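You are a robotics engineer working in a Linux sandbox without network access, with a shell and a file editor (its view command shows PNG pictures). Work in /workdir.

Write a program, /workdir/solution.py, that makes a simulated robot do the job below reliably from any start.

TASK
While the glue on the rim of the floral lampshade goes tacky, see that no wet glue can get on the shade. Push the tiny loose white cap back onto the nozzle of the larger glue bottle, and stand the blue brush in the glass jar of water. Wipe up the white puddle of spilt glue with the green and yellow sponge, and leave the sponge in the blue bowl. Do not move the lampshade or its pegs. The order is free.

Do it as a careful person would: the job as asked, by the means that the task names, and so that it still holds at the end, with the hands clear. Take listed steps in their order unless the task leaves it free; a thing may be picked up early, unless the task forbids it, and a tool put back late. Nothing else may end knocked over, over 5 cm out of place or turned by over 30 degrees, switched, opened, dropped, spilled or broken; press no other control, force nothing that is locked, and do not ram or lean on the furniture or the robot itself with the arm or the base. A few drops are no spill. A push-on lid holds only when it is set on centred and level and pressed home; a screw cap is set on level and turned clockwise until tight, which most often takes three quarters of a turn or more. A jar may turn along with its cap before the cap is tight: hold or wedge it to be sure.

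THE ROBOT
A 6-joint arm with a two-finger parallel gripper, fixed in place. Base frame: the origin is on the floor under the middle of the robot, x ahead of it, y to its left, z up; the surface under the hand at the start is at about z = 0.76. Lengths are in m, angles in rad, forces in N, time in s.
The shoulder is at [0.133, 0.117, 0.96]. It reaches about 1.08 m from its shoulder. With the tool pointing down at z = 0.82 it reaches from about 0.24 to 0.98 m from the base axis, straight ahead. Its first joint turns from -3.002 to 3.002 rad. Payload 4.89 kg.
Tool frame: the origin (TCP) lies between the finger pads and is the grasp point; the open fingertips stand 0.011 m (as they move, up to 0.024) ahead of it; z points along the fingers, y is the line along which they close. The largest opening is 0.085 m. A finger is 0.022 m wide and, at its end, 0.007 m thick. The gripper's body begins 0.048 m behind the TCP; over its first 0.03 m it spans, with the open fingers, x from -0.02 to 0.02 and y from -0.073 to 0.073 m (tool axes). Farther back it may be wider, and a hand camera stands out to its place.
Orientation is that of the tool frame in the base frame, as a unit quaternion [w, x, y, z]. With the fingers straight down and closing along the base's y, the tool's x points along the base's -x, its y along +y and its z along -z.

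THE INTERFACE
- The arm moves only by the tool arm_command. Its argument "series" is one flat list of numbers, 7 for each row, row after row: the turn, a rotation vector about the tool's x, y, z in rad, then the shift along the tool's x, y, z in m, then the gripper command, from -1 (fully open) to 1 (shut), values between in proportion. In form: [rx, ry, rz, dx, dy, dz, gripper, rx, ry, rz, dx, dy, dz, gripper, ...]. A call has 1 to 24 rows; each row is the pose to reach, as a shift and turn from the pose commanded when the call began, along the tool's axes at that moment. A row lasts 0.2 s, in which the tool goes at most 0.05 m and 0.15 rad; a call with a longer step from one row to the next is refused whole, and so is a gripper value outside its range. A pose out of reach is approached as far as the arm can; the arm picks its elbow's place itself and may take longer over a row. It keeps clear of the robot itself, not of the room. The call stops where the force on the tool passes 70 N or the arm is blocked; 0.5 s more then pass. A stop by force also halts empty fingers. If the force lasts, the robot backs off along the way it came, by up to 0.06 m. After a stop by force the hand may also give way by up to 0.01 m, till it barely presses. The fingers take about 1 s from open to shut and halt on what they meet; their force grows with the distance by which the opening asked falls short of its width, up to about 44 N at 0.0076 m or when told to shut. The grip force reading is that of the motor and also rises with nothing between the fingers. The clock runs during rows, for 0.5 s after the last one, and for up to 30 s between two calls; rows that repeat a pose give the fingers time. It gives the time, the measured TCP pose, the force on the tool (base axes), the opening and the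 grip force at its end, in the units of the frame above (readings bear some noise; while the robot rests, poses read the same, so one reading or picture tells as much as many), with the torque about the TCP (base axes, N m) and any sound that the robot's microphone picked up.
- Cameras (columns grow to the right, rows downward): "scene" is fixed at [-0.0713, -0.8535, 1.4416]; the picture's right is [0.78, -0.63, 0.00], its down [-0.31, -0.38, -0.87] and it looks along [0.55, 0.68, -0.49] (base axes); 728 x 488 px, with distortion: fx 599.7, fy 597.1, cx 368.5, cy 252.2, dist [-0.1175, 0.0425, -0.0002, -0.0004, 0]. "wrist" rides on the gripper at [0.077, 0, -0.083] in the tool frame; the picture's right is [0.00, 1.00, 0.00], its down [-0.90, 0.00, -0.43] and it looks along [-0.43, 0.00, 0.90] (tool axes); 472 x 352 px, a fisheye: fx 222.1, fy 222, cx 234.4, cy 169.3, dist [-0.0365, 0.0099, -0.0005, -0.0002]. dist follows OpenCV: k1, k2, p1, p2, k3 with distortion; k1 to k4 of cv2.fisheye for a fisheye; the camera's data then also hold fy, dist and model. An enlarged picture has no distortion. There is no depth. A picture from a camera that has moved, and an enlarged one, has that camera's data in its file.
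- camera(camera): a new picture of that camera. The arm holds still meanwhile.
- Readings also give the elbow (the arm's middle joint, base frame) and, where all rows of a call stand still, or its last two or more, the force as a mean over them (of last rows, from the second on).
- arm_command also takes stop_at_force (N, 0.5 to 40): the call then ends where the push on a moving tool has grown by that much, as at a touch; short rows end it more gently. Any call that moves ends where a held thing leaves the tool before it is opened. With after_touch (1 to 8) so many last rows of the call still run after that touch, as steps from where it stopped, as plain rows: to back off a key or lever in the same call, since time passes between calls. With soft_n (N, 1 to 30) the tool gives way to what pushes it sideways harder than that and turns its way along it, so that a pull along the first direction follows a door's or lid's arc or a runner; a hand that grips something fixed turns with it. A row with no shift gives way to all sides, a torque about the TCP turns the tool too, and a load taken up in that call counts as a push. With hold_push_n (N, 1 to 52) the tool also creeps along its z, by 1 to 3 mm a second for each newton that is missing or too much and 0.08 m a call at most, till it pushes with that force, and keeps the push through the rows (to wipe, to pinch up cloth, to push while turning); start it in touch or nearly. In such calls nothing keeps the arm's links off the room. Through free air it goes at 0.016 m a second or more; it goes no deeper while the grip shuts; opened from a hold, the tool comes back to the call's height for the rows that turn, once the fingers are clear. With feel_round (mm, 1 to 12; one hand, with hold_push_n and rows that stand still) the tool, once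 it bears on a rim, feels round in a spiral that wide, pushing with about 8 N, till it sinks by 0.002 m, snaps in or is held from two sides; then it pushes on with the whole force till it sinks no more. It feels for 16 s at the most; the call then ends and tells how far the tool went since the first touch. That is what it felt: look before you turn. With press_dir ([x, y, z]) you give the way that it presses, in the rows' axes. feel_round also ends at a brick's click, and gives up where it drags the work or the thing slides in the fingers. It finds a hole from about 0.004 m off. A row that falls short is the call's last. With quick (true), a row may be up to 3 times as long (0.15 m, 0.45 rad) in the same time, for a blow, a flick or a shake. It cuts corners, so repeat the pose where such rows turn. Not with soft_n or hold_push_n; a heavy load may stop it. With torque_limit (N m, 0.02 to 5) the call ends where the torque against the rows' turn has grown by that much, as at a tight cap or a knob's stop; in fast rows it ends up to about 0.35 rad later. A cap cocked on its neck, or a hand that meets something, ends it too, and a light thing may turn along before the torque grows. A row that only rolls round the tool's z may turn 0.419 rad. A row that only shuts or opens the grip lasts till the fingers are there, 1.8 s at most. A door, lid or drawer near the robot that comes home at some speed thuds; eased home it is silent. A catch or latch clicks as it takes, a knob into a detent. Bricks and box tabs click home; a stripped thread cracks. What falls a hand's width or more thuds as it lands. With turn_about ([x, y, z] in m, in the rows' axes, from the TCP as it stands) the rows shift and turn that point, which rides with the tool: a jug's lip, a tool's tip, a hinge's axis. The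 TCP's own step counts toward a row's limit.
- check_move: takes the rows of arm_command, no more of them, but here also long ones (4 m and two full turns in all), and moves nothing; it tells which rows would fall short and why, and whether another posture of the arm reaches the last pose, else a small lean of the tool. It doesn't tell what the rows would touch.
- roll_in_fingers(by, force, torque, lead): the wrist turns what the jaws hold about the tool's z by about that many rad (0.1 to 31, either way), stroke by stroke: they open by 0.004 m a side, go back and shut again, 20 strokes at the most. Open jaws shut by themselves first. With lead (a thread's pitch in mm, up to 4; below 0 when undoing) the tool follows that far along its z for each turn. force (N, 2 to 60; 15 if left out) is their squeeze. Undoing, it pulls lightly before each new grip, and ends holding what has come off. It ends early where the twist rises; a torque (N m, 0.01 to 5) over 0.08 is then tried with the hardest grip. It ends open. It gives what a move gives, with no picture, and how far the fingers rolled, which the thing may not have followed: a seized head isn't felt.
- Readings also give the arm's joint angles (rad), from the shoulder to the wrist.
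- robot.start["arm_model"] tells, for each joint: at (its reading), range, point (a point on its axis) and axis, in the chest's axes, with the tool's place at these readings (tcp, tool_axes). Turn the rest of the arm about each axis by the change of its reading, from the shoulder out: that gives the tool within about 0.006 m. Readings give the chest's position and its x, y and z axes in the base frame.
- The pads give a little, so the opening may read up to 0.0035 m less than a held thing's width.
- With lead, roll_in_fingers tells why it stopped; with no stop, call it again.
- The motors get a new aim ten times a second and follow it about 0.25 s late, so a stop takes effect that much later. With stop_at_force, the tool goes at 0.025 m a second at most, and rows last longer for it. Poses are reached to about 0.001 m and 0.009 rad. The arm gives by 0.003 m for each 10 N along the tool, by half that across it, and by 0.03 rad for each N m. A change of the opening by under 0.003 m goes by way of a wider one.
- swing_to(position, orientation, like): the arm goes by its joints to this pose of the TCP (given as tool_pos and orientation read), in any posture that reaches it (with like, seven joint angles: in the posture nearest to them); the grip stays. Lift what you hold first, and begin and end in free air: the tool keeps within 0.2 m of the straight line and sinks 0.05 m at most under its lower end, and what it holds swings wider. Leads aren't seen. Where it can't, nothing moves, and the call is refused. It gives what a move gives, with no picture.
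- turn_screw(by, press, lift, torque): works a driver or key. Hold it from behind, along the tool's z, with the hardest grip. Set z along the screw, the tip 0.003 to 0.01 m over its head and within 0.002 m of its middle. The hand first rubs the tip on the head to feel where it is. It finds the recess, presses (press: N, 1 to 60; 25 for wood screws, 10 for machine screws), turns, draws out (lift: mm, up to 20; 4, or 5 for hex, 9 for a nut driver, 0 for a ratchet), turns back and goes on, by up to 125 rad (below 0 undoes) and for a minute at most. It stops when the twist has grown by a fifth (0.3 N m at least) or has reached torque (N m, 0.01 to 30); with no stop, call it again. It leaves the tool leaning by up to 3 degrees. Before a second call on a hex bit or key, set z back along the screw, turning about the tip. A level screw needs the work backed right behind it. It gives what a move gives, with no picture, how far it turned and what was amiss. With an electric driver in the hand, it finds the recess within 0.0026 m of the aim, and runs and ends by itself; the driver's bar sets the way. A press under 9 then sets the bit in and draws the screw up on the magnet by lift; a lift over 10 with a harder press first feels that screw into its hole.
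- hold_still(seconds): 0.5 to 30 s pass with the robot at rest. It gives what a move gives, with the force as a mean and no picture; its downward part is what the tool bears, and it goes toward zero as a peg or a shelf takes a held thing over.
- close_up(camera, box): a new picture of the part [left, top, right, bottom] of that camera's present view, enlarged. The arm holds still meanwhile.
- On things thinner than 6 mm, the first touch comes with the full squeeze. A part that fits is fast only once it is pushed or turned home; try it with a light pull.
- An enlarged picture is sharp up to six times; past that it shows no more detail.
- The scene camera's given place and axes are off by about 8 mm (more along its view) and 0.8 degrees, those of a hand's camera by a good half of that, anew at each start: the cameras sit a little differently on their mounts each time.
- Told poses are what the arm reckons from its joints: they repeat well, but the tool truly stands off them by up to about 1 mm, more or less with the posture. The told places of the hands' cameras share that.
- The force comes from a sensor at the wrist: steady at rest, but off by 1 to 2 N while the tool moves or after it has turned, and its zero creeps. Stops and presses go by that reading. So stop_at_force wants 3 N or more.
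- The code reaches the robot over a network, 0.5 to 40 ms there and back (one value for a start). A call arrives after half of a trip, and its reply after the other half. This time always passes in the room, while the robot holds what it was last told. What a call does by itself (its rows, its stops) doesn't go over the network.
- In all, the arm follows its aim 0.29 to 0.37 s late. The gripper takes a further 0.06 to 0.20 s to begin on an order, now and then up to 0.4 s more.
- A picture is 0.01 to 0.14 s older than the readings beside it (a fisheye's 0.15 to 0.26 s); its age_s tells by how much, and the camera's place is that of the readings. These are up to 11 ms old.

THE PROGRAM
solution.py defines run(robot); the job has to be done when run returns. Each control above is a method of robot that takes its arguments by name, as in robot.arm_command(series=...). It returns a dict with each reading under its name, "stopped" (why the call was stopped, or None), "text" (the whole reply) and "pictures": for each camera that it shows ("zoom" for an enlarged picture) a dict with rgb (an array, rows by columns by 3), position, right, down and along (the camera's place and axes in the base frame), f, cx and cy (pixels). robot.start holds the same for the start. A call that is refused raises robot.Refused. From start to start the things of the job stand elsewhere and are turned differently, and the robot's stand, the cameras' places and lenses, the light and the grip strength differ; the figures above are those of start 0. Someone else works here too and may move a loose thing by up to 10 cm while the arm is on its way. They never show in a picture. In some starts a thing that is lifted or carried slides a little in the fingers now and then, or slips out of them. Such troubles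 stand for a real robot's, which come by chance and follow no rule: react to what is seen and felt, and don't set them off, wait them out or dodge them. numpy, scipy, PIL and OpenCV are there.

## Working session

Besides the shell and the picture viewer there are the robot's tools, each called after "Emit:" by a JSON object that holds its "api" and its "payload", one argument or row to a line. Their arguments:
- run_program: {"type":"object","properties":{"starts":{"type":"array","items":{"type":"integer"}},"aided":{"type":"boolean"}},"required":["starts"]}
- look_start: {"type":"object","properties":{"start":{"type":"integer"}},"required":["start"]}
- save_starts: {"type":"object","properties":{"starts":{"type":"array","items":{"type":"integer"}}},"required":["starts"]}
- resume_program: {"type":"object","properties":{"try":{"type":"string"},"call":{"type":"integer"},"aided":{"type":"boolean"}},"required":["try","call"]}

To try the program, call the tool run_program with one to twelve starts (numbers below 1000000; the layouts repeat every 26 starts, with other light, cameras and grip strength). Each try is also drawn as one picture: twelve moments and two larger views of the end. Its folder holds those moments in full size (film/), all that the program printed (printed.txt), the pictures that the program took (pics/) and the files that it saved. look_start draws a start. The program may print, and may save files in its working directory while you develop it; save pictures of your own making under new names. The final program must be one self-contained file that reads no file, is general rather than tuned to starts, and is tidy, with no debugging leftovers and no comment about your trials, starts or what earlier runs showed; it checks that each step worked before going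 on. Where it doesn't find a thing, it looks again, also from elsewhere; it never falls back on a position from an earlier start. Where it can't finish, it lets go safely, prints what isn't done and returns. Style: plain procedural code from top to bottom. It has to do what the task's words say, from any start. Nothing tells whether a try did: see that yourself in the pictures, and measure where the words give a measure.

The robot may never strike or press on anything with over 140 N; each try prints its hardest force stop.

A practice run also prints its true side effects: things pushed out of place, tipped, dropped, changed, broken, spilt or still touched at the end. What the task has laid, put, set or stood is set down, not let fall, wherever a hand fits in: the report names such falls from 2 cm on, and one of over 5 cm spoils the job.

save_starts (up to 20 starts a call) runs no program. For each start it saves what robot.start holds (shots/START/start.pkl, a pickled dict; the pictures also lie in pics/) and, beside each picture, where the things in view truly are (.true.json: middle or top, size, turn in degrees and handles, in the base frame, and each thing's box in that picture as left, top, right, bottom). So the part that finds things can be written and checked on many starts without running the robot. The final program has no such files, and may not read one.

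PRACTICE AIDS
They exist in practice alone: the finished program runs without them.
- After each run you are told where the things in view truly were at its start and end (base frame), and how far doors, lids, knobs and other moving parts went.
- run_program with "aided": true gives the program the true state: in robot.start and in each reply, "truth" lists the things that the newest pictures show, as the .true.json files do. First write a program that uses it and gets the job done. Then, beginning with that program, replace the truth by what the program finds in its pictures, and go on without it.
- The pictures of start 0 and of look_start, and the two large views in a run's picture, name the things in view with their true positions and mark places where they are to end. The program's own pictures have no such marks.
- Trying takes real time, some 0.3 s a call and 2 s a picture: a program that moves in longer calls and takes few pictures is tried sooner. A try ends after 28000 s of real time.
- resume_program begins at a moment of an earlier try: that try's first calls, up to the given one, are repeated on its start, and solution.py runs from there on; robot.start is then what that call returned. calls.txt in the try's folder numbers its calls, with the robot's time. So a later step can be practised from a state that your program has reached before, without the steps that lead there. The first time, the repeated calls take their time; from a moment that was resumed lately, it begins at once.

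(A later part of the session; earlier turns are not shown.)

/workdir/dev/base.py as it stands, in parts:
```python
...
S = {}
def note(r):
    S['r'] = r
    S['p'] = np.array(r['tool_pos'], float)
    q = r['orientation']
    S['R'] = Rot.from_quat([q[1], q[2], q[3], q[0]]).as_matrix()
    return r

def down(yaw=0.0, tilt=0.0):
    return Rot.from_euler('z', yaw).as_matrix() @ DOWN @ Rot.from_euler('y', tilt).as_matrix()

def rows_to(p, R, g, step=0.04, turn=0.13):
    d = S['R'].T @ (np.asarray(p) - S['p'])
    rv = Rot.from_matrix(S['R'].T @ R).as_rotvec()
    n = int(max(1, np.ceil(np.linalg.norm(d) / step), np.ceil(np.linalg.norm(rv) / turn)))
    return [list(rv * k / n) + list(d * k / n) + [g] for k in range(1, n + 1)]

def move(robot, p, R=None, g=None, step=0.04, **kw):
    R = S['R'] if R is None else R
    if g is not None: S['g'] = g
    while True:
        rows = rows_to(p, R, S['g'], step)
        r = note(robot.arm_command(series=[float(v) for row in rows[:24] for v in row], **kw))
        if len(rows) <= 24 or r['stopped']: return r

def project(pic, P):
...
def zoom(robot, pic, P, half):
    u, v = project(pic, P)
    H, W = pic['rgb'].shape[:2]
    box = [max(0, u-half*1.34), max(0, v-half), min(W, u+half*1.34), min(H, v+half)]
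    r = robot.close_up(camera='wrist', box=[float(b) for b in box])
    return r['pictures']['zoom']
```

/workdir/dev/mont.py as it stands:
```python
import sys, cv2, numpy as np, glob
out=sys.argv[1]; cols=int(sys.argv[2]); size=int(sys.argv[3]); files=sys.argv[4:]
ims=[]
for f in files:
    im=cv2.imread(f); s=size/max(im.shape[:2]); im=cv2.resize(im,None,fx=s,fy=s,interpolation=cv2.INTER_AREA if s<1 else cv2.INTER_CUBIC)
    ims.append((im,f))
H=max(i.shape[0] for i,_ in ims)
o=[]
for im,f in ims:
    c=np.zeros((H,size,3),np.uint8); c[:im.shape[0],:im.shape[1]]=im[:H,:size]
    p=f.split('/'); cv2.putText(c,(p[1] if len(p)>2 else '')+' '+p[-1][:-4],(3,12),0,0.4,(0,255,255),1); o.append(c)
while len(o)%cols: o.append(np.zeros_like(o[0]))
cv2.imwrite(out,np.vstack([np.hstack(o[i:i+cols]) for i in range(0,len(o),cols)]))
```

View /workdir/dev/m.png

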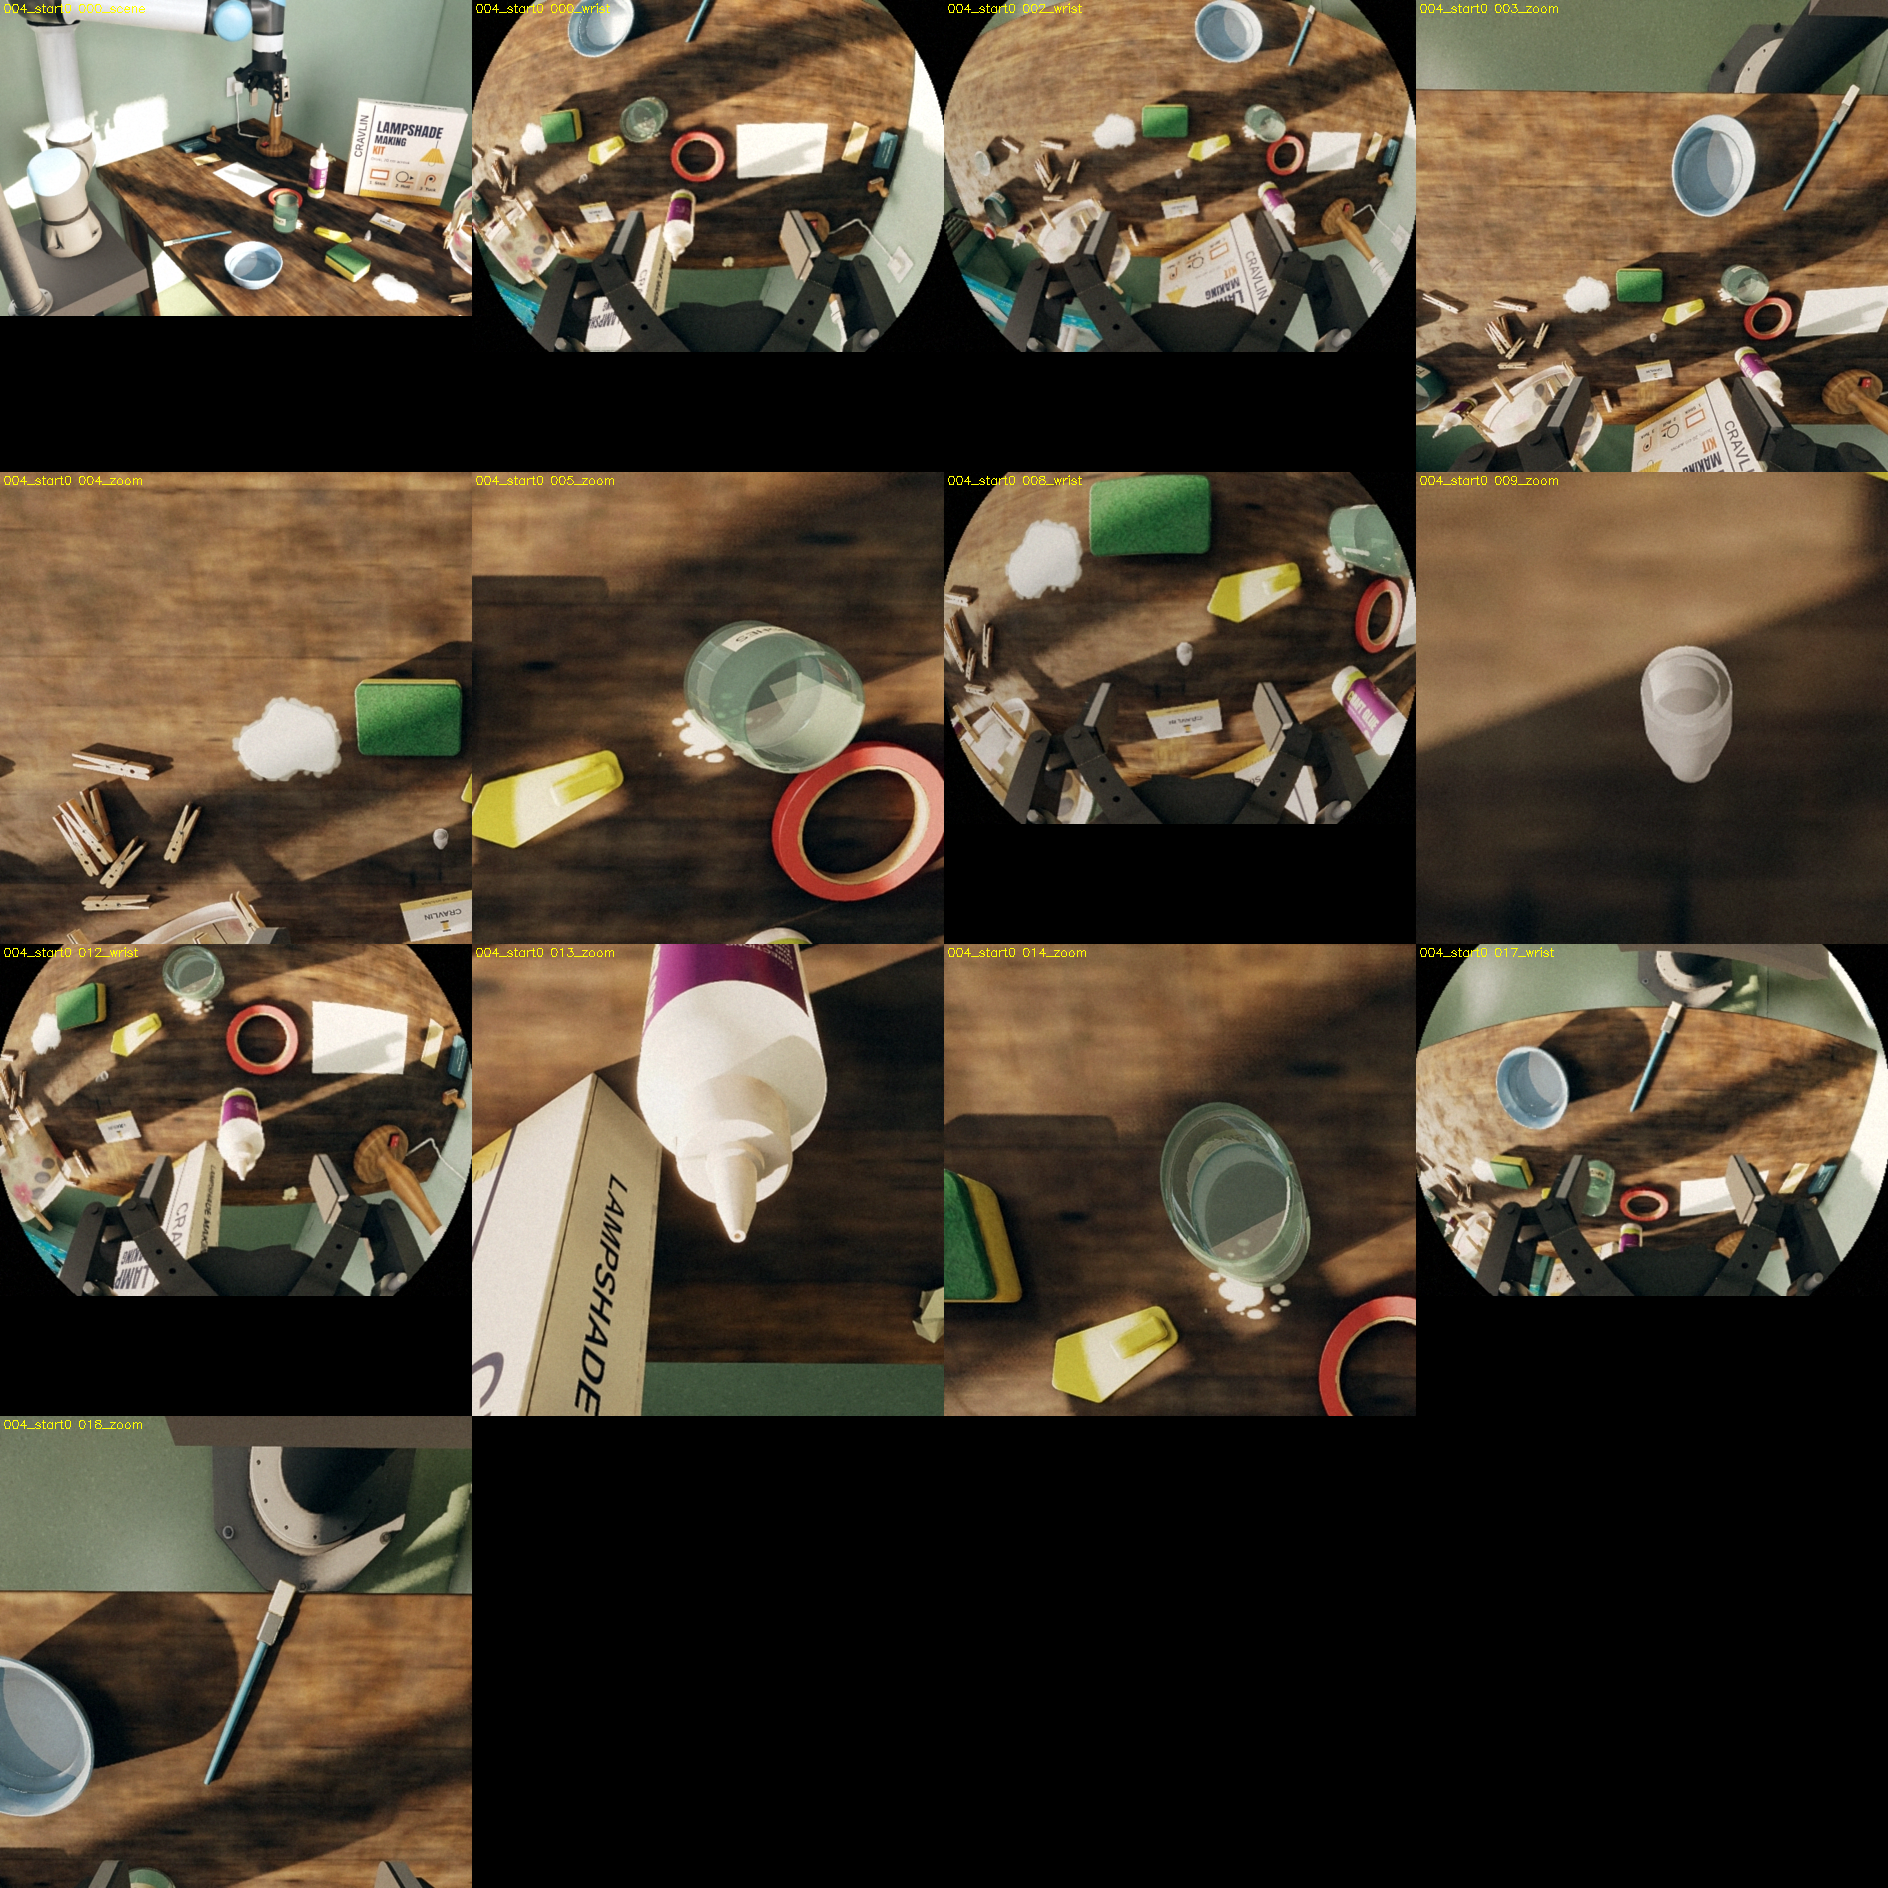

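```bash
cd /workdir; cat >> dev/base.py <<'E'

def grip(robot, g, n=1):
    S['g'] = g
    return note(robot.arm_command(series=[0, 0, 0, 0, 0, 0, float(g)] * n))

def show(tag, r):
    print(tag, 't', r['t'], r['tool_pos'], r['orientation'], 'F', r['contact_force'], 'T', r['wrist_torque'], 'w', r['grip_width'], 'gf', r['gripper_force'], r['stopped'], {k: r[k] for k in r if k not in ('stopped', 'text', 't', 'tool_pos', 'orientation', 'contact_force', 'wrist_torque', 'grip_width', 'gripper_force', 'joint angles', 'elbow', "joints allow a turn about the tool's z of", 'chest position', 'chest axes', 'truth', 'pictures')} or '')
    return r

def truth(r, name):
    for t in r.get('truth') or []:
        if t['name'] == name: return t

def opening(w):
    return 1 - 2 * w / 0.0853
E
cat dev/base.py > solution.py; cat >> solution.py <<'E'

def run(robot):
    note(robot.start); S['g'] = -1
    cap = np.array([0.7, -0.45, 0.76]); noz = np.array([0.753, -0.213, 0.941])
    move(robot, cap + [0, 0, 0.25], down(0), g=opening(0.04))
    move(robot, cap + [0, 0, 0.06], down(0))
    show('pre', move(robot, cap + [0, 0, 0.028], down(0), step=0.01))
    pic = robot.camera(camera='wrist')['pictures']['wrist']
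    zoom(robot, pic, cap + [0, 0, 0.015], 40)
    show('grip', grip(robot, 1))
    show('lift', move(robot, cap + [0, 0, 0.25], down(0)))
    r = robot.camera(camera='wrist'); pic = r['pictures']['wrist']; print(truth(r, 'nozzle cap'))
    zoom(robot, pic, S['p'] + [0, 0, -0.013], 29)
    show('over', move(robot, noz + [0, 0, 0.07], down(0)))
    show('over', move(robot, noz + [0, 0, 0.036], down(0)))
    show('still', note(robot.hold_still(seconds=0.5)))
    r = robot.camera(camera='wrist'); pic = r['pictures']['wrist']; print(truth(r, 'nozzle cap'))
    zoom(robot, pic, S['p'] + [0, 0, -0.03], 40)
    for dz in np.arange(0.024, -0.004, -0.002):
        r = show('down %.3f' % dz, move(robot, noz + [0, 0, dz], down(0), step=0.002))
        if abs(r['contact_force'][2]) > 30: break
    r = robot.camera(camera='wrist'); pic = r['pictures']['wrist']; print(truth(r, 'nozzle cap'))
    zoom(robot, pic, S['p'] + [0, 0, -0.02], 40)
    show('open', grip(robot, opening(0.04)))
    show('up', move(robot, noz + [0, 0, 0.06], down(0)))
    r = robot.camera(camera='wrist'); pic = r['pictures']['wrist']; print(truth(r, 'nozzle cap'))
    zoom(robot, pic, noz + [0, 0, -0.01], 29)
E
```

```text
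(no output)
```

Emit:
{"api": "run_program", "payload": {
  "starts": [0],
  "aided": true
}}

```text
start 0: the program ran to its end; ended at 33 s after 34 calls; force stops 0; side effects: sponge was laid on the spill, not wiped over it; picture: runs/005_start0/film.png
truly, at the start (base frame, m): glue nozzle middle [0.753, -0.213, 0.919], turned -1.0 degrees; glue brush middle [0.34, -0.164, 0.764], turned 158.0 degrees; brush jar middle [0.56, -0.27, 0.805], turned -90.0 degrees; sponge middle [0.57, -0.48, 0.776]; water bowl middle [0.372, -0.354, 0.783], turned -10.0 degrees; large glue bottle middle [0.753, -0.213, 0.834], turned -1.0 degrees; double-sided tape roll middle [0.65, -0.18, 0.766], turned -90.0 degrees; lining panel middle [0.635, 0.0, 0.76], turned -86.0 degrees; tucking tool middle [0.636, -0.382, 0.765], turned -65.0 degrees; light bulb middle [0.865, 0.1, 1.087], turned -90.0 degrees; shade ring middle [0.865, 0.1, 1.03], turned -90.0 degrees; nozzle cap middle [0.7, -0.45, 0.774], turned -90.0 degrees
truly, at the end (base frame, m): glue nozzle middle [0.753, -0.214, 0.919], turned -1.0 degrees; glue brush middle [0.34, -0.164, 0.764], turned 158.0 degrees; brush jar middle [0.56, -0.27, 0.805], turned -90.0 degrees; sponge middle [0.57, -0.48, 0.776]; water bowl middle [0.372, -0.354, 0.783], turned -10.0 degrees; nozzle cap middle [0.753, -0.214, 0.934], turned -90.0 degrees; large glue bottle middle [0.753, -0.214, 0.834], turned -1.0 degrees; double-sided tape roll middle [0.65, -0.18, 0.766], turned -90.0 degrees; kit box lid middle [0.922, -0.389, 0.914], turned to 0.0 degrees (shut 0.0, open 170.0); lampshade kit box middle [0.937, -0.371, 0.914], turned -52.0 degrees; tucking tool middle [0.636, -0.382, 0.765], turned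 -65.0 degrees; crumpled backing paper middle [0.961, -0.1, 0.769], turned -40.0 degrees; business card middle [0.805, -0.446, 0.76], turned -77.0 degrees; lining panel middle [0.635, 0.0, 0.76], turned -86.0 degrees; shade ring middle [0.865, 0.1, 1.03], turned -90.0 degrees; light bulb middle [0.865, 0.1, 1.087], turned -90.0 degrees
truly, parts that move: peg lever turns from 0 (shut) to 15 (open) degrees: 7.3 at the start, 7.3 to 7.3 on the way, 7.3 at the end; kit box lid turns from 0 (shut) to 170 (open) degrees: 0 at the start, 0 to 0 on the way, 0 at the end; peg lever turns from 0 (shut) to 15 (open) degrees: 7.3 at the start, 7.3 to 7.3 on the way, 7.3 at the end; peg lever turns from 0 (shut) to 15 (open) degrees: -0 at the start, -0 to -0 on the way, -0 at the end; lamp switch turns from -11 (shut) to 11 (open) degrees: -11 at the start, -11 to -11 on the way, -11 at the end
e': [0.015, 0.015, 0.029], 'yaw': -90.0, 'tilt': 0, 'foot_top_z': [0.949, 0.978]}
down 0.024 t 15.3 [0.753, -0.2133, 0.9652] [0.0, 0.0, 1.0, 0.0] F [-0.4, 0.2, 0.0] T [-0.03, -0.06, 0.03] w 0.0148 gf 44.1 None 
down 0.022 t 16.4 [0.7537, -0.2127, 0.9631] [0.0, 0.0, 1.0, 0.0] F [-0.5, 0.1, -0.2] T [-0.02, -0.04, 0.02] w 0.0148 gf 43.4 None 
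down 0.020 t 17.4 [0.753, -0.2135, 0.9612] [0.0, 0.0, 1.0, 0.0] F [-0.3, 0.0, 0.0] T [0.01, -0.03, 0.01] w 0.0148 gf 44.0 None 
down 0.018 t 18.5 [0.7519, -0.2128, 0.959] [0.0, 0.0, 1.0, 0.0] F [-0.2, -0.2, 0.1] T [0.03, -0.04, 0.02] w 0.0148 gf 44.0 None 
down 0.016 t 19.6 [0.7537, -0.2128, 0.9567] [0.0, 0.0, 1.0, 0.0] F [-0.4, -0.2, 0.1] T [0.01, -0.05, 0.03] w 0.0148 gf 43.9 None 
down 0.014 t 20.4 [0.7531, -0.2136, 0.9547] [0.0, 0.0, 1.0, 0.0] F [-0.2, -0.1, 0.2] T [0.02, -0.01, 0.03] w 0.0148 gf 43.3 None 
down 0.012 t 21.3 [0.7528, -0.2122, 0.9533] [0.0, 0.0, 1.0, 0.0] F [-0.2, 0.0, 0.0] T [0.02, -0.01, 0.02] w 0.0148 gf 43.9 None 
down 0.010 t 22.4 [0.7529, -0.2138, 0.9507] [0.0, 0.0, 1.0, 0.0] F [-0.5, 0.2, 0.2] T [-0.01, -0.05, 0.01] w 0.0148 gf 43.7 None 
down 0.008 t 23.2 [0.7528, -0.2125, 0.9493] [0.0, 0.0, 1.0, 0.0] F [-0.3, 0.0, 0.1] T [-0.02, -0.05, 0.02] w 0.0148 gf 44.3 None 
down 0.006 t 24.3 [0.7533, -0.213, 0.9485] [0.0, 0.0, 1.0, 0.0] F [-1.0, 0.1, 3.7] T [-0.01, -0.02, 0.02] w 0.0148 gf 44.0 None 
down 0.004 t 25.3 [0.7535, -0.2132, 0.9483] [0.002, 0.0, 1.0, -0.001] F [-1.1, 0.6, 9.4] T [0.0, 0.01, 0.02] w 0.0148 gf 44.4 None 
down 0.002 t 26.6 [0.7534, -0.213, 0.9473] [0.002, 0.0, 1.0, -0.001] F [-2.4, 1.2, 17.2] T [0.05, 0.07, 0.02] w 0.0148 gf 44.1 None {'heard': 'snap'}
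down -0.000 t 28.1 [0.7533, -0.2131, 0.947] [0.003, 0.0, 1.0, 0.0] F [-2.5, 1.7, 28.1] T [0.01, 0.02, 0.01] w 0.0148 gf 43.5 None 
down -0.002 t 29.7 [0.7533, -0.2131, 0.9426] [0.002, -0.001, 1.0, -0.003] F [-0.8, 1.9, 33.7] T [0.09, -0.02, 0.01] w 0.0148 gf 43.9 None 
{'name': 'nozzle cap', 'centre': [0.753, -0.214, 0.933], 'size': [0.015, 0.015, 0.029], 'yaw': -90.0, 'tilt': 0, 'foot_top_z': [0.919, 0.948]}
open t 32.0 [0.7541, -0.2137, 0.943] [0.002, -0.001, 1.0, -0.002] F [-0.4, 0.1, 0.2] T [0.01, -0.06, -0.02] w 0.04 gf 0.1 None {'mean force': [-0.39, 0.14, 0.09]}
up t 33.0 [0.751, -0.2122, 0.982] [-0.008, -0.001, 1.0, 0.0] F [-0.2, 0.2, -0.3] T [-0.04, 0.0, 0.02] w 0.04 gf 0.0 None 
{'name': 'nozzle cap', 'centre': [0.753, -0.214, 0.934], 'size': [0.015, 0.015, 0.029], 'yaw': -90.0, 'tilt': 0, 'foot_top_z': [0.919, 0.948]}
```

```bash
cd /workdir; head -9 runs/005_start0/printed.txt;  python3 dev/mont.py dev/m.png 5 380 runs/005_start0/pics/*zoom.png $(ls runs/005_start0/pics/*wrist.png | tail -5)
```

```text
pre t 5.6 [0.7006, -0.4502, 0.7883] [0.0, 0.0, 1.0, 0.0] F [-0.3, 0.1, 0.0] T [-0.01, -0.02, 0.02] w 0.0396 gf 0.1 None 
grip t 7.2 [0.6998, -0.4495, 0.7883] [0.0, 0.0, 1.0, 0.0] F [0.1, 0.2, 0.1] T [-0.02, 0.02, 0.0] w 0.0148 gf 44.2 None {'mean force': [-0.19, 0.2, 0.05]}
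lift t 9.1 [0.6996, -0.4505, 1.0095] [0.0, 0.0, 1.0, 0.0] F [-0.1, 0.2, -0.5] T [-0.04, -0.02, 0.01] w 0.0148 gf 44.2 None 
{'name': 'nozzle cap', 'centre': [0.7, -0.451, 0.996], 'size': [0.015, 0.015, 0.029], 'yaw': -90.0, 'tilt': 0, 'foot_top_z': [0.982, 1.01]}
over t 11.2 [0.7533, -0.2123, 1.0103] [0.0, 0.0, 1.0, 0.0] F [-0.7, -0.1, -0.4] T [0.04, -0.08, 0.02] w 0.0148 gf 43.4 None 
over t 12.1 [0.7527, -0.2132, 0.9779] [0.0, 0.0, 1.0, 0.0] F [-0.1, 0.0, 0.1] T [0.0, -0.02, 0.03] w 0.0148 gf 43.9 None 
still t 13.1 [0.7528, -0.2133, 0.9775] [0.0, 0.0, 1.0, 0.0] F [-0.1, 0.0, -0.2] T [-0.02, -0.01, 0.02] w 0.0148 gf 43.2 None {'mean force': [-0.22, 0.02, -0.07]}
{'name': 'nozzle cap', 'centre': [0.753, -0.214, 0.964], 'size': [0.015, 0.015, 0.029], 'yaw': -90.0, 'tilt': 0, 'foot_top_z': [0.949, 0.978]}
down 0.024 t 15.3 [0.753, -0.2133, 0.9652] [0.0, 0.0, 1.0, 0.0] F [-0.4, 0.2, 0.0] T [-0.03, -0.06, 0.03] w 0.0148 gf 44.1 None 
```

View /workdir/dev/m.png

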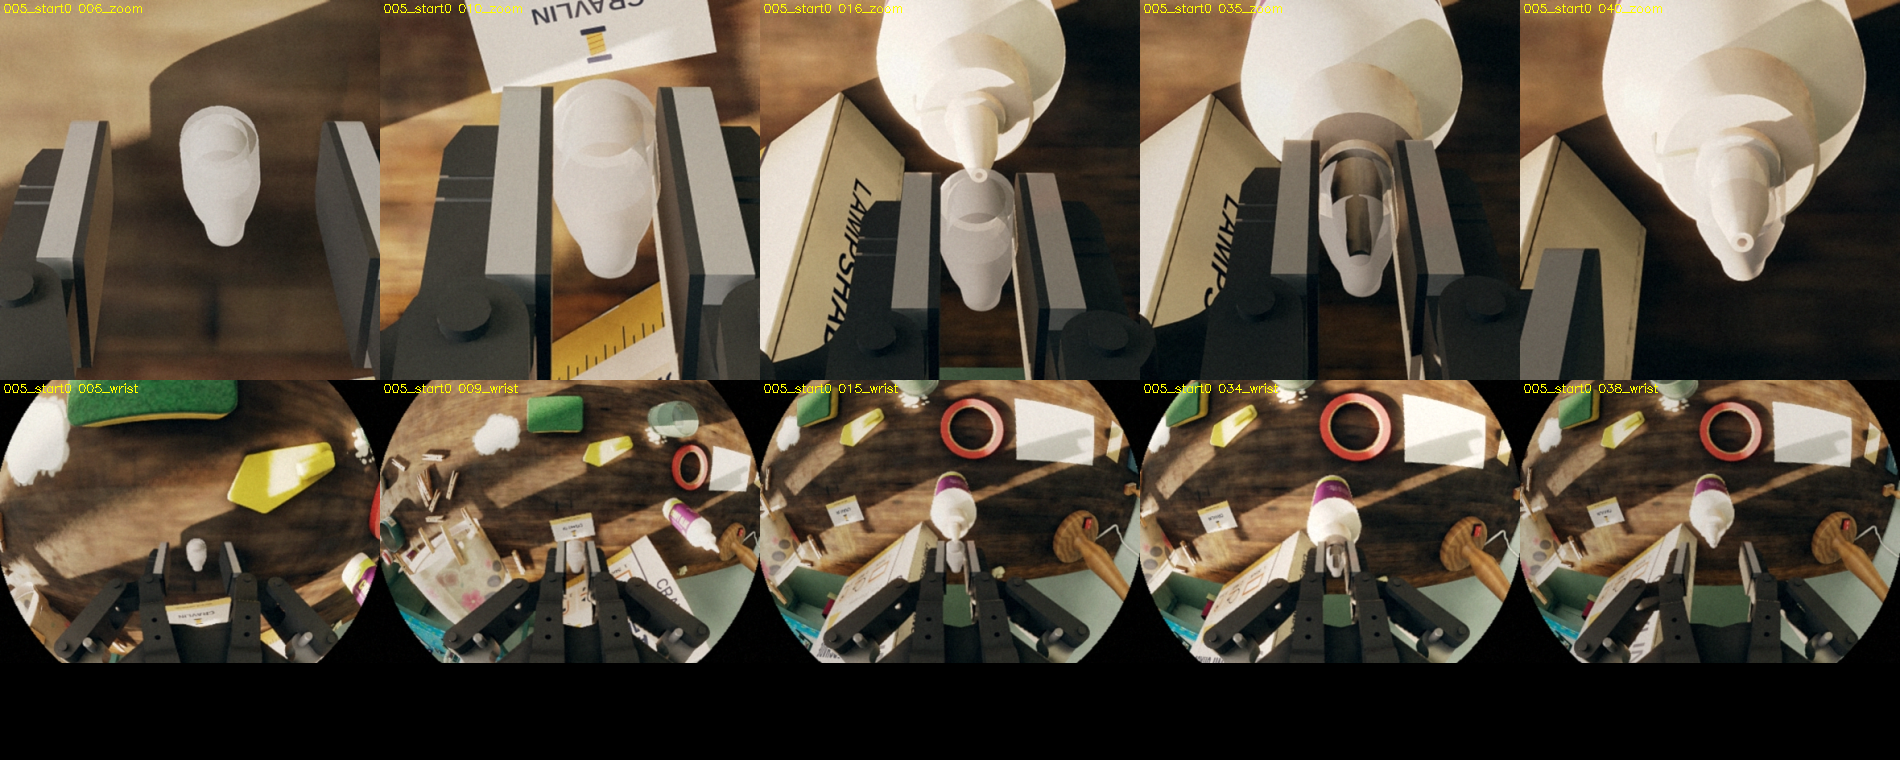

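```bash
cd /workdir; python3 - <<'E'
s=open('dev/base.py').read()
s=s.replace('''    d = S['R'].T @ (np.asarray(p) - S['p'])
    rv = Rot.from_matrix(S['R'].T @ R).as_rotvec()''','''    d = S['cR'].T @ (np.asarray(p) - S['cp'])
    rv = Rot.from_matrix(S['cR'].T @ R).as_rotvec()''')
s=s.replace('''    R = S['R'] if R is None else R
''','''    R = S['cR'] if R is None else R
''')
s=s.replace('''        if len(rows) <= 24 or r['stopped']: return r
''','''        last = np.array(rows[:24][-1])
        S['cp'] = S['cp'] + S['cR'] @ last[3:6]; S['cR'] = S['cR'] @ Rot.from_rotvec(last[:3]).as_matrix()
        if r['stopped'] or 'hold_push_n' in kw: sync()
        if len(rows) <= 24 or r['stopped']: return r

def sync():
    S['cp'], S['cR'] = S['p'].copy(), S['R'].copy()
''')
open('dev/base.py','w').write(s)
E
cat dev/base.py > solution.py; cat >> solution.py <<'E'

def peek(robot, P):
    p = S['cp'].copy()
    move(robot, [p[0], p[1], 0.9])
    move(robot, [P[0] + 0.07, P[1], 0.9])
    r = robot.camera(camera='wrist'); pic = r['pictures']['wrist']; print(truth(r, 'sponge'))
    zoom(robot, pic, P, 75)

def run(robot):
    note(robot.start); S['g'] = -1; sync()
    sp = np.array([0.57, -0.48, 0.76]); pud = np.array([0.604, -0.596, 0.76])
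    R = down(np.pi / 2)
    move(robot, sp + [0, 0, 0.25], R)
    show('pre', move(robot, sp + [0, 0, 0.032], R))
    show('grip', grip(robot, opening(0.055)))
    show('grip', grip(robot, opening(0.050)))
    show('grip', grip(robot, 1))
    robot.camera(camera='wrist')
    show('lift', move(robot, sp + [0, 0, 0.14]))
    move(robot, sp + [0, 0, 0.14], down(0))
    peek(robot, pud)
    for k in range(3):
        move(robot, pud + [0, 0.06, 0.14])
        move(robot, pud + [0, 0.06, 0.045])
        r = show('touch', move(robot, pud + [0, 0.06, 0.02], stop_at_force=4, step=0.005))
        z = S['p'][2]
        r = show('wipe', move(robot, [pud[0], pud[1] - 0.06, z], step=0.015, hold_push_n=6))
        print(r['text'])
        robot.camera(camera='wrist')
        peek(robot, pud)
E
```

```text
(no output)
```

Emit:
{"api": "run_program", "payload": {
  "starts": [0],
  "aided": true
}}

```text
start 0: the program ran to its end; ended at 45 s after 39 calls; force stops 0; side effects: sponge is still touched; picture: runs/006_start0/film.png
truly, at the start (base frame, m): glue nozzle middle [0.753, -0.213, 0.919], turned -1.0 degrees; glue brush middle [0.34, -0.164, 0.764], turned 158.0 degrees; brush jar middle [0.56, -0.27, 0.805], turned -90.0 degrees; sponge middle [0.57, -0.48, 0.776]; water bowl middle [0.372, -0.354, 0.783], turned -10.0 degrees; large glue bottle middle [0.753, -0.213, 0.834], turned -1.0 degrees; double-sided tape roll middle [0.65, -0.18, 0.766], turned -90.0 degrees; lining panel middle [0.635, 0.0, 0.76], turned -86.0 degrees; tucking tool middle [0.636, -0.382, 0.765], turned -65.0 degrees; light bulb middle [0.865, 0.1, 1.087], turned -90.0 degrees; shade ring middle [0.865, 0.1, 1.03], turned -90.0 degrees; nozzle cap middle [0.7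, -0.45, 0.774], turned -90.0 degrees
truly, at the end (base frame, m): glue brush middle [0.34, -0.164, 0.764], turned 158.0 degrees; brush jar middle [0.56, -0.27, 0.805], turned -90.0 degrees; sponge middle [0.677, -0.609, 0.863]; water bowl middle [0.372, -0.354, 0.783], turned -10.0 degrees; clothes peg middle [0.757, -0.639, 0.91], turned 17.0 degrees; peg lever middle [0.762, -0.644, 0.907], turned to 7.3 degrees (shut 0.0, open 15.0); clothes peg middle [0.753, -0.629, 0.846], turned 19.0 degrees; peg lever middle [0.758, -0.635, 0.847], turned to 7.3 degrees (shut 0.0, open 15.0); front fabric margin middle [0.802, -0.72, 0.86], its own corners [[0.784, -0.645, 0.797], [0.785, -0.649, 0.794], [0.768, -0.655, 0.793], [0.767, -0.651, 0.796]], 37% lying open; clothes peg middle [0.698, -0.721, 0.765], turned -31.0 degrees; peg lever middle [0.698, -0.729, 0.765], turned to -0.0 degrees (shut 0.0, open 15.0); nozzle cap middle [0.7, -0.45, 0.774], turned -90.0 degrees; floral lampshade middle [0.865, -0.698, 0.861], turned -70.0 degrees; peg lever middle [0.626, -0.773, 0.765], turned to -0.0 degrees (shut 0.0, open 15.0); clothes peg middle [0.619, -0.775, 0.765], turned 78.0 degrees; peg lever middle [0.813, -0.785, 0.934], turned to 7.3 degrees (shut 0.0, open 15.0)
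truly, parts that move: peg lever turns from 0 (shut) to 15 (open) degrees: 7.3 at the start, 7.3 to 7.3 on the way, 7.3 at the end; peg lever turns from 0 (shut) to 15 (open) degrees: 7.3 at the start, 7.3 to 7.3 on the way, 7.3 at the end; peg lever turns from 0 (shut) to 15 (open) degrees: -0 at the start, -0 to -0 on the way, -0 at the end; peg lever turns from 0 (shut) to 15 (open) degrees: -0 at the start, -0 to -0 on the way, -0 at the end; peg lever turns from 0 (shut) to 15 (open) degrees: -0 at the start, -0 to -0 on the way, -0 at the end; peg lever turns from 0 (shut) to 15 (open) degrees: 7.3 at the start, 7.3 to 7.3 on the way, 7.3 at the end
-0.577, 0.853], [0.639, -0.568, 0.861], [0.632, -0.631, 0.862], [0.706, -0.642, 0.853]], 'top_z': 0.887}
touch t 30.6 [0.6047, -0.5385, 0.8075] [0.0, -0.001, 1.0, -0.002] F [-1.3, 1.5, 8.0] T [-0.01, 0.02, -0.01] w 0.0048 gf 32.9 stopped in row 3: the force on the tool changed by as much as was asked; the commanded pose now lies on the row's line, as far along as the tool got {'stopped in row 3': "the force on the tool changed by as much as was asked; the commanded pose now lies on the row's line, as far along as the tool got"}
wipe t 32.8 [0.6036, -0.6533, 0.8106] [0.001, -0.002, 1.0, 0.003] F [0.2, 5.0, 7.2] T [0.12, -0.01, 0.0] w 0.0048 gf 33.1 None 
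t: 32.8
tool_pos: [0.6036, -0.6533, 0.8106]
orientation: [0.001, -0.002, 1.0, 0.003]
contact_force: [0.2, 5.0, 7.2]
wrist_torque: [0.12, -0.01, 0.0]
grip_width: 0.0048
gripper_force: 33.1
joint angles: [-1.037, 1.044, 0.0, 0.84, 1.88, 1.566, -1.04]
elbow: [0.2529, -0.3129, 1.1741]
joints allow a turn about the tool's z of: [4.014, -1.92]
chest position: [-0.0002, 0.0003, 0.9598]
chest axes: [[1.0, 0.0, 0.0001], [0.0, 1.0, -0.0002], [-0.0001, 0.0002, 1.0]]
{'name': 'sponge', 'centre': [0.673, -0.604, 0.862], 'corners': [[0.715, -0.574, 0.857], [0.637, -0.569, 0.864], [0.631, -0.632, 0.85], [0.71, -0.639, 0.848]], 'top_z': 0.887}
touch t 39.2 [0.6046, -0.5379, 0.8072] [0.001, -0.001, 1.0, -0.001] F [-0.8, 2.0, 7.5] T [0.09, 0.02, 0.01] w 0.0043 gf 32.3 stopped in row 3: the force on the tool changed by as much as was asked; the commanded pose now lies on the row's line, as far along as the tool got {'stopped in row 3': "the force on the tool changed by as much as was asked; the commanded pose now lies on the row's line, as far along as the tool got"}
wipe t 41.6 [0.6036, -0.6544, 0.8097] [0.001, -0.002, 1.0, 0.001] F [0.0, 3.9, 6.1] T [0.07, -0.01, 0.03] w 0.0043 gf 32.4 None 
t: 41.6
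tool_pos: [0.6036, -0.6544, 0.8097]
orientation: [0.001, -0.002, 1.0, 0.001]
contact_force: [0.0, 3.9, 6.1]
wrist_torque: [0.07, -0.01, 0.03]
grip_width: 0.0043
gripper_force: 32.4
joint angles: [-1.037, 1.045, 0.0, 0.84, 1.885, 1.567, -1.04]
elbow: [0.2529, -0.313, 1.1729]
joints allow a turn about the tool's z of: [4.014, -1.92]
chest position: [-0.0002, 0.0003, 0.9598]
chest axes: [[1.0, -0.0001, 0.0001], [0.0001, 1.0, -0.0002], [-0.0001, 0.0002, 1.0]]
{'name': 'sponge', 'centre': [0.677, -0.609, 0.863], 'corners': [[0.723, -0.627, 0.846], [0.709, -0.566, 0.863], [0.628, -0.586, 0.861], [0.645, -0.65, 0.87]], 'top_z': 0.888}
```

```bash
cd /workdir; head -9 runs/006_start0/printed.txt | cut -c1-260;  python3 dev/mont.py dev/m.png 4 420 $(ls runs/006_start0/pics/*.png | tail -n +3)
```

```text
pre t 5.2 [0.5699, -0.4802, 0.7916] [0.001, -0.707, 0.707, 0.0] F [6.9, 0.5, 6.1] T [-0.09, 1.0, 0.01] w 0.0853 gf 0.1 None 
grip t 6.7 [0.5698, -0.4799, 0.7935] [0.001, -0.707, 0.707, -0.001] F [6.7, 0.4, 7.8] T [-0.03, 0.97, -0.05] w 0.056 gf 4.4 None {'mean force': [6.65, 0.51, 7.16]}
grip t 7.7 [0.5698, -0.48, 0.794] [0.001, -0.707, 0.707, -0.001] F [6.6, 0.5, 9.2] T [-0.04, 0.99, -0.05] w 0.0496 gf 6.4 None {'mean force': [6.66, 0.47, 9.1]}
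grip t 10.3 [0.5701, -0.4804, 0.7981] [-0.002, -0.707, 0.707, -0.003] F [6.2, 1.3, 18.1] T [-0.02, 0.96, -0.05] w 0.0153 gf 41.0 None {'mean force': [6.43, 0.75, 15.18]}
lift t 12.2 [0.5697, -0.4799, 0.8998] [0.002, 0.707, -0.707, -0.001] F [6.4, 0.4, 5.2] T [-0.03, 0.88, -0.04] w 0.0048 gf 33.0 None 
{'name': 'sponge', 'centre': [0.673, -0.602, 0.866], 'corners': [[0.716, -0.575, 0.855], [0.638, -0.567, 0.862], [0.634, -0.631, 0.865], [0.706, -0.64, 0.858]], 'top_z': 0.889}
touch t 21.9 [0.6046, -0.5364, 0.8085] [0.0, -0.001, 1.0, -0.002] F [-0.9, 0.9, 6.8] T [0.02, 0.02, 0.01] w 0.0048 gf 32.8 stopped in row 3: the force on the tool changed by as much as was asked; the commanded pose now lies on the row's line, as far along as t
wipe t 24.2 [0.6039, -0.6536, 0.8098] [0.001, -0.002, 1.0, 0.003] F [0.1, 4.2, 6.6] T [0.17, -0.05, 0.01] w 0.0048 gf 33.2 None 
t: 24.2
```

View /workdir/dev/m.png

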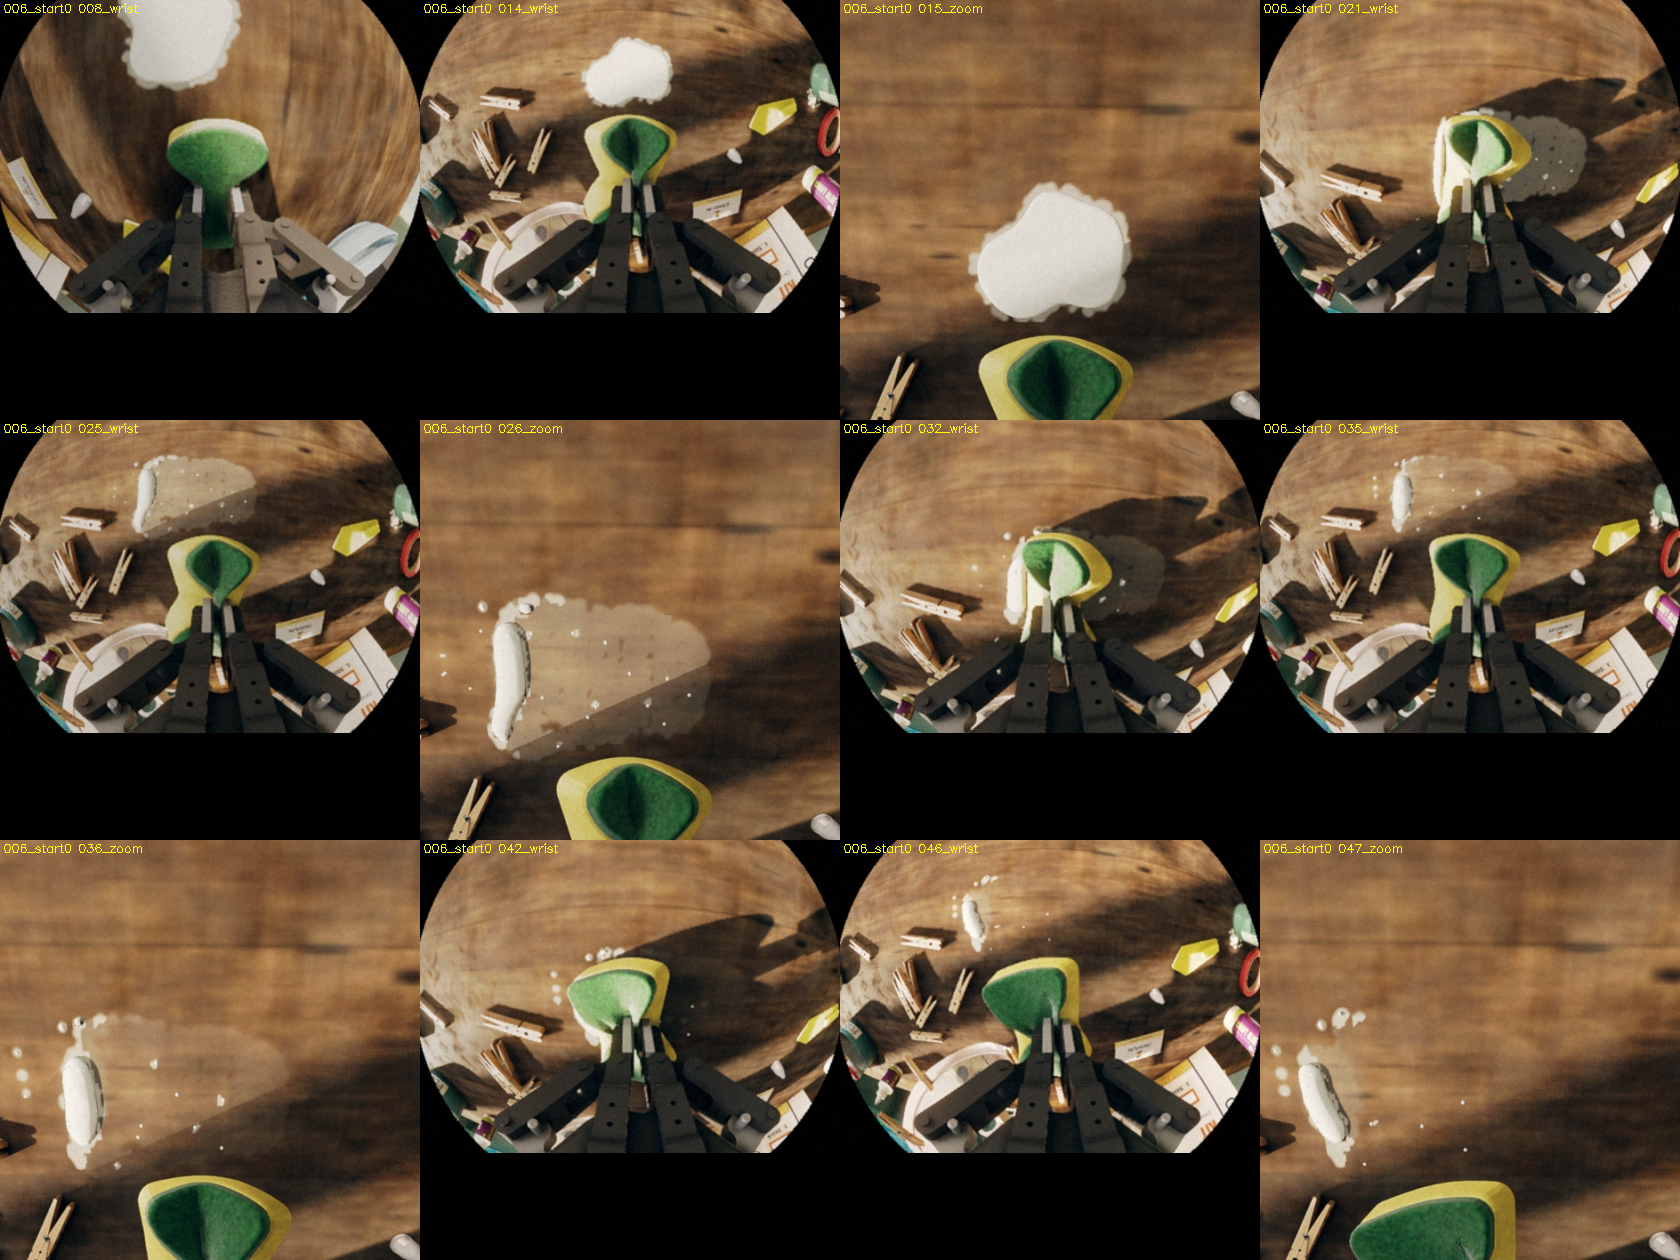

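View /workdir/runs/006_start0/film.png

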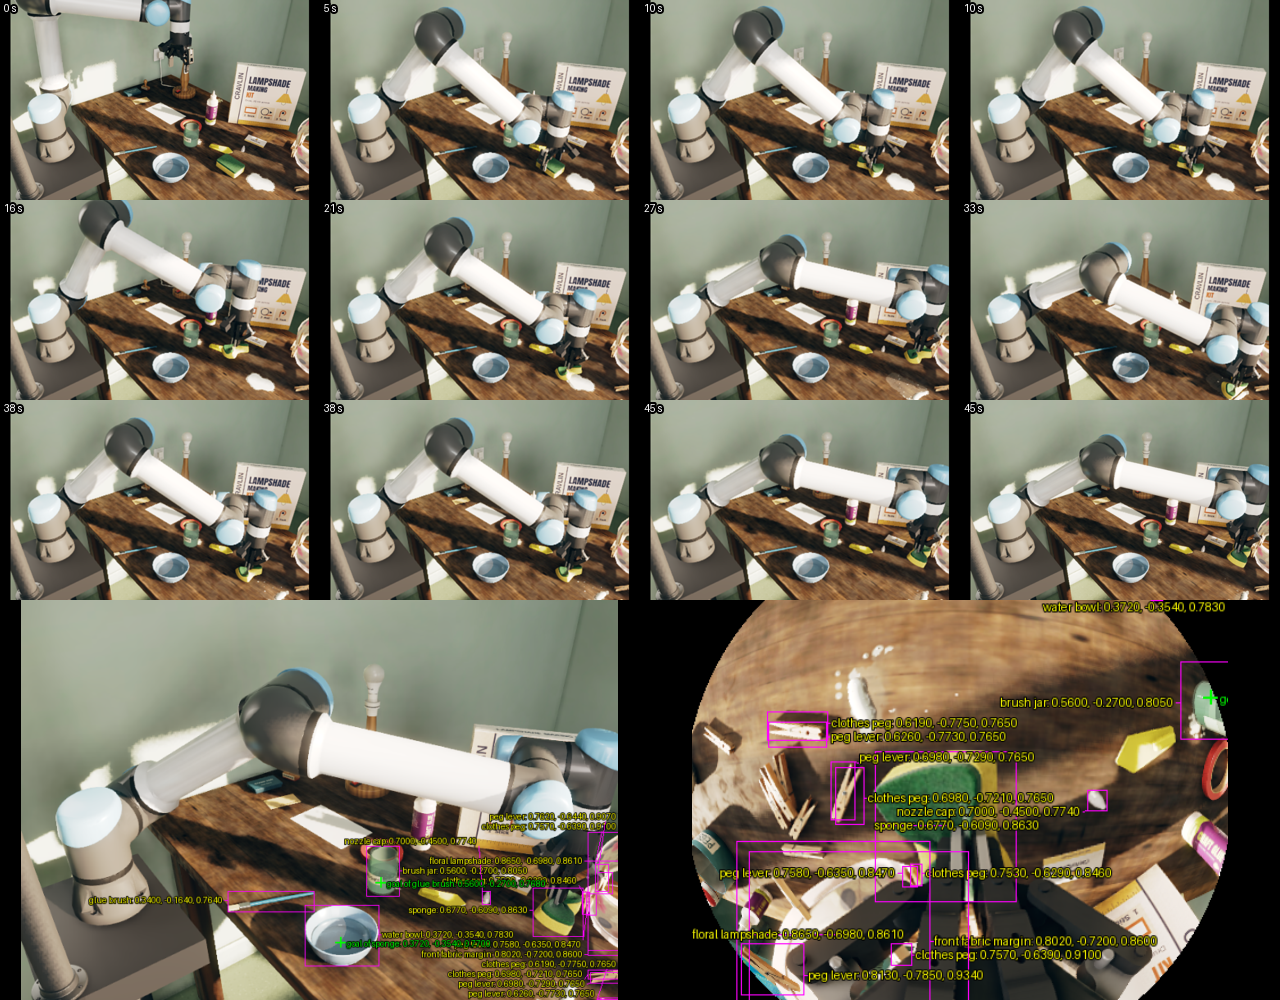

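```bash
cd /workdir; python3 - <<'E'
s=open('dev/base.py').read()
i=s.index('def show'); j=s.index('def truth')
s=s[:i]+'''def show(tag, r):
    print(tag, 't', r['t'], r['tool_pos'], 'F', r['contact_force'], 'T', r['wrist_torque'], 'w', r['grip_width'], 'gf', r['gripper_force'], (r['stopped'] or '')[:40], r.get('heard', ''))
    return r

'''+s[j:]
open('dev/base.py','w').write(s)
E
cat dev/base.py > solution.py; cat >> solution.py <<'E'

def peek(robot, P):
    p = S['cp'].copy()
    move(robot, [p[0], p[1], 0.87])
    move(robot, [P[0] + 0.08, P[1] + 0.03, 0.89])
    r = robot.camera(camera='wrist'); pic = r['pictures']['wrist']
    zoom(robot, pic, P, 85)

def run(robot):
    note(robot.start); S['g'] = -1; sync()
    sp = np.array([0.57, -0.48, 0.76]); pud = np.array([0.604, -0.596, 0.76])
    for a in (0, 0.5, 1.0, 1.3, 1.6, 1.9, 1.0, 0, -1, -2, -2.5, -3, -3.3, -3.6, -2.5):
        r = move(robot, sp + [0, 0, 0.3], down(a)); print(a, r['joint angles'][-1], r['contact_force'], r['wrist_torque'])
    R = down(-np.pi / 2)
    move(robot, sp + [0, 0, 0.25], R)
    show('pre', move(robot, sp + [0, 0, 0.032], R))
    show('grip', grip(robot, opening(0.045)))
    show('lift', move(robot, sp + [0, 0, 0.14]))
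    move(robot, sp + [0, 0, 0.14], down(0))
    peek(robot, pud)
    for k in range(2):
        move(robot, pud + [0, 0.0, 0.12])
        move(robot, pud + [0, 0.0, 0.055])
        r = show('touch', move(robot, pud + [0, 0.0, 0.02], stop_at_force=5, step=0.004))
        show('hold', note(robot.hold_still(seconds=4)))
        peek(robot, pud)
    for k in range(3):
        move(robot, pud + [0, 0.0, 0.12])
        move(robot, pud + [0, 0.0, 0.055])
        r = show('touch', move(robot, pud + [0, 0.0, 0.02], stop_at_force=5, step=0.004))
        z = S['p'][2]
        r = show('wipe', move(robot, [pud[0], pud[1] - 0.04, z], step=0.004, hold_push_n=6))
        r = show('wipe', move(robot, [pud[0], pud[1] + 0.04, S['p'][2]], step=0.004, hold_push_n=6))
        robot.camera(camera='wrist')
        peek(robot, pud)
E
```

```text
(no output)
```

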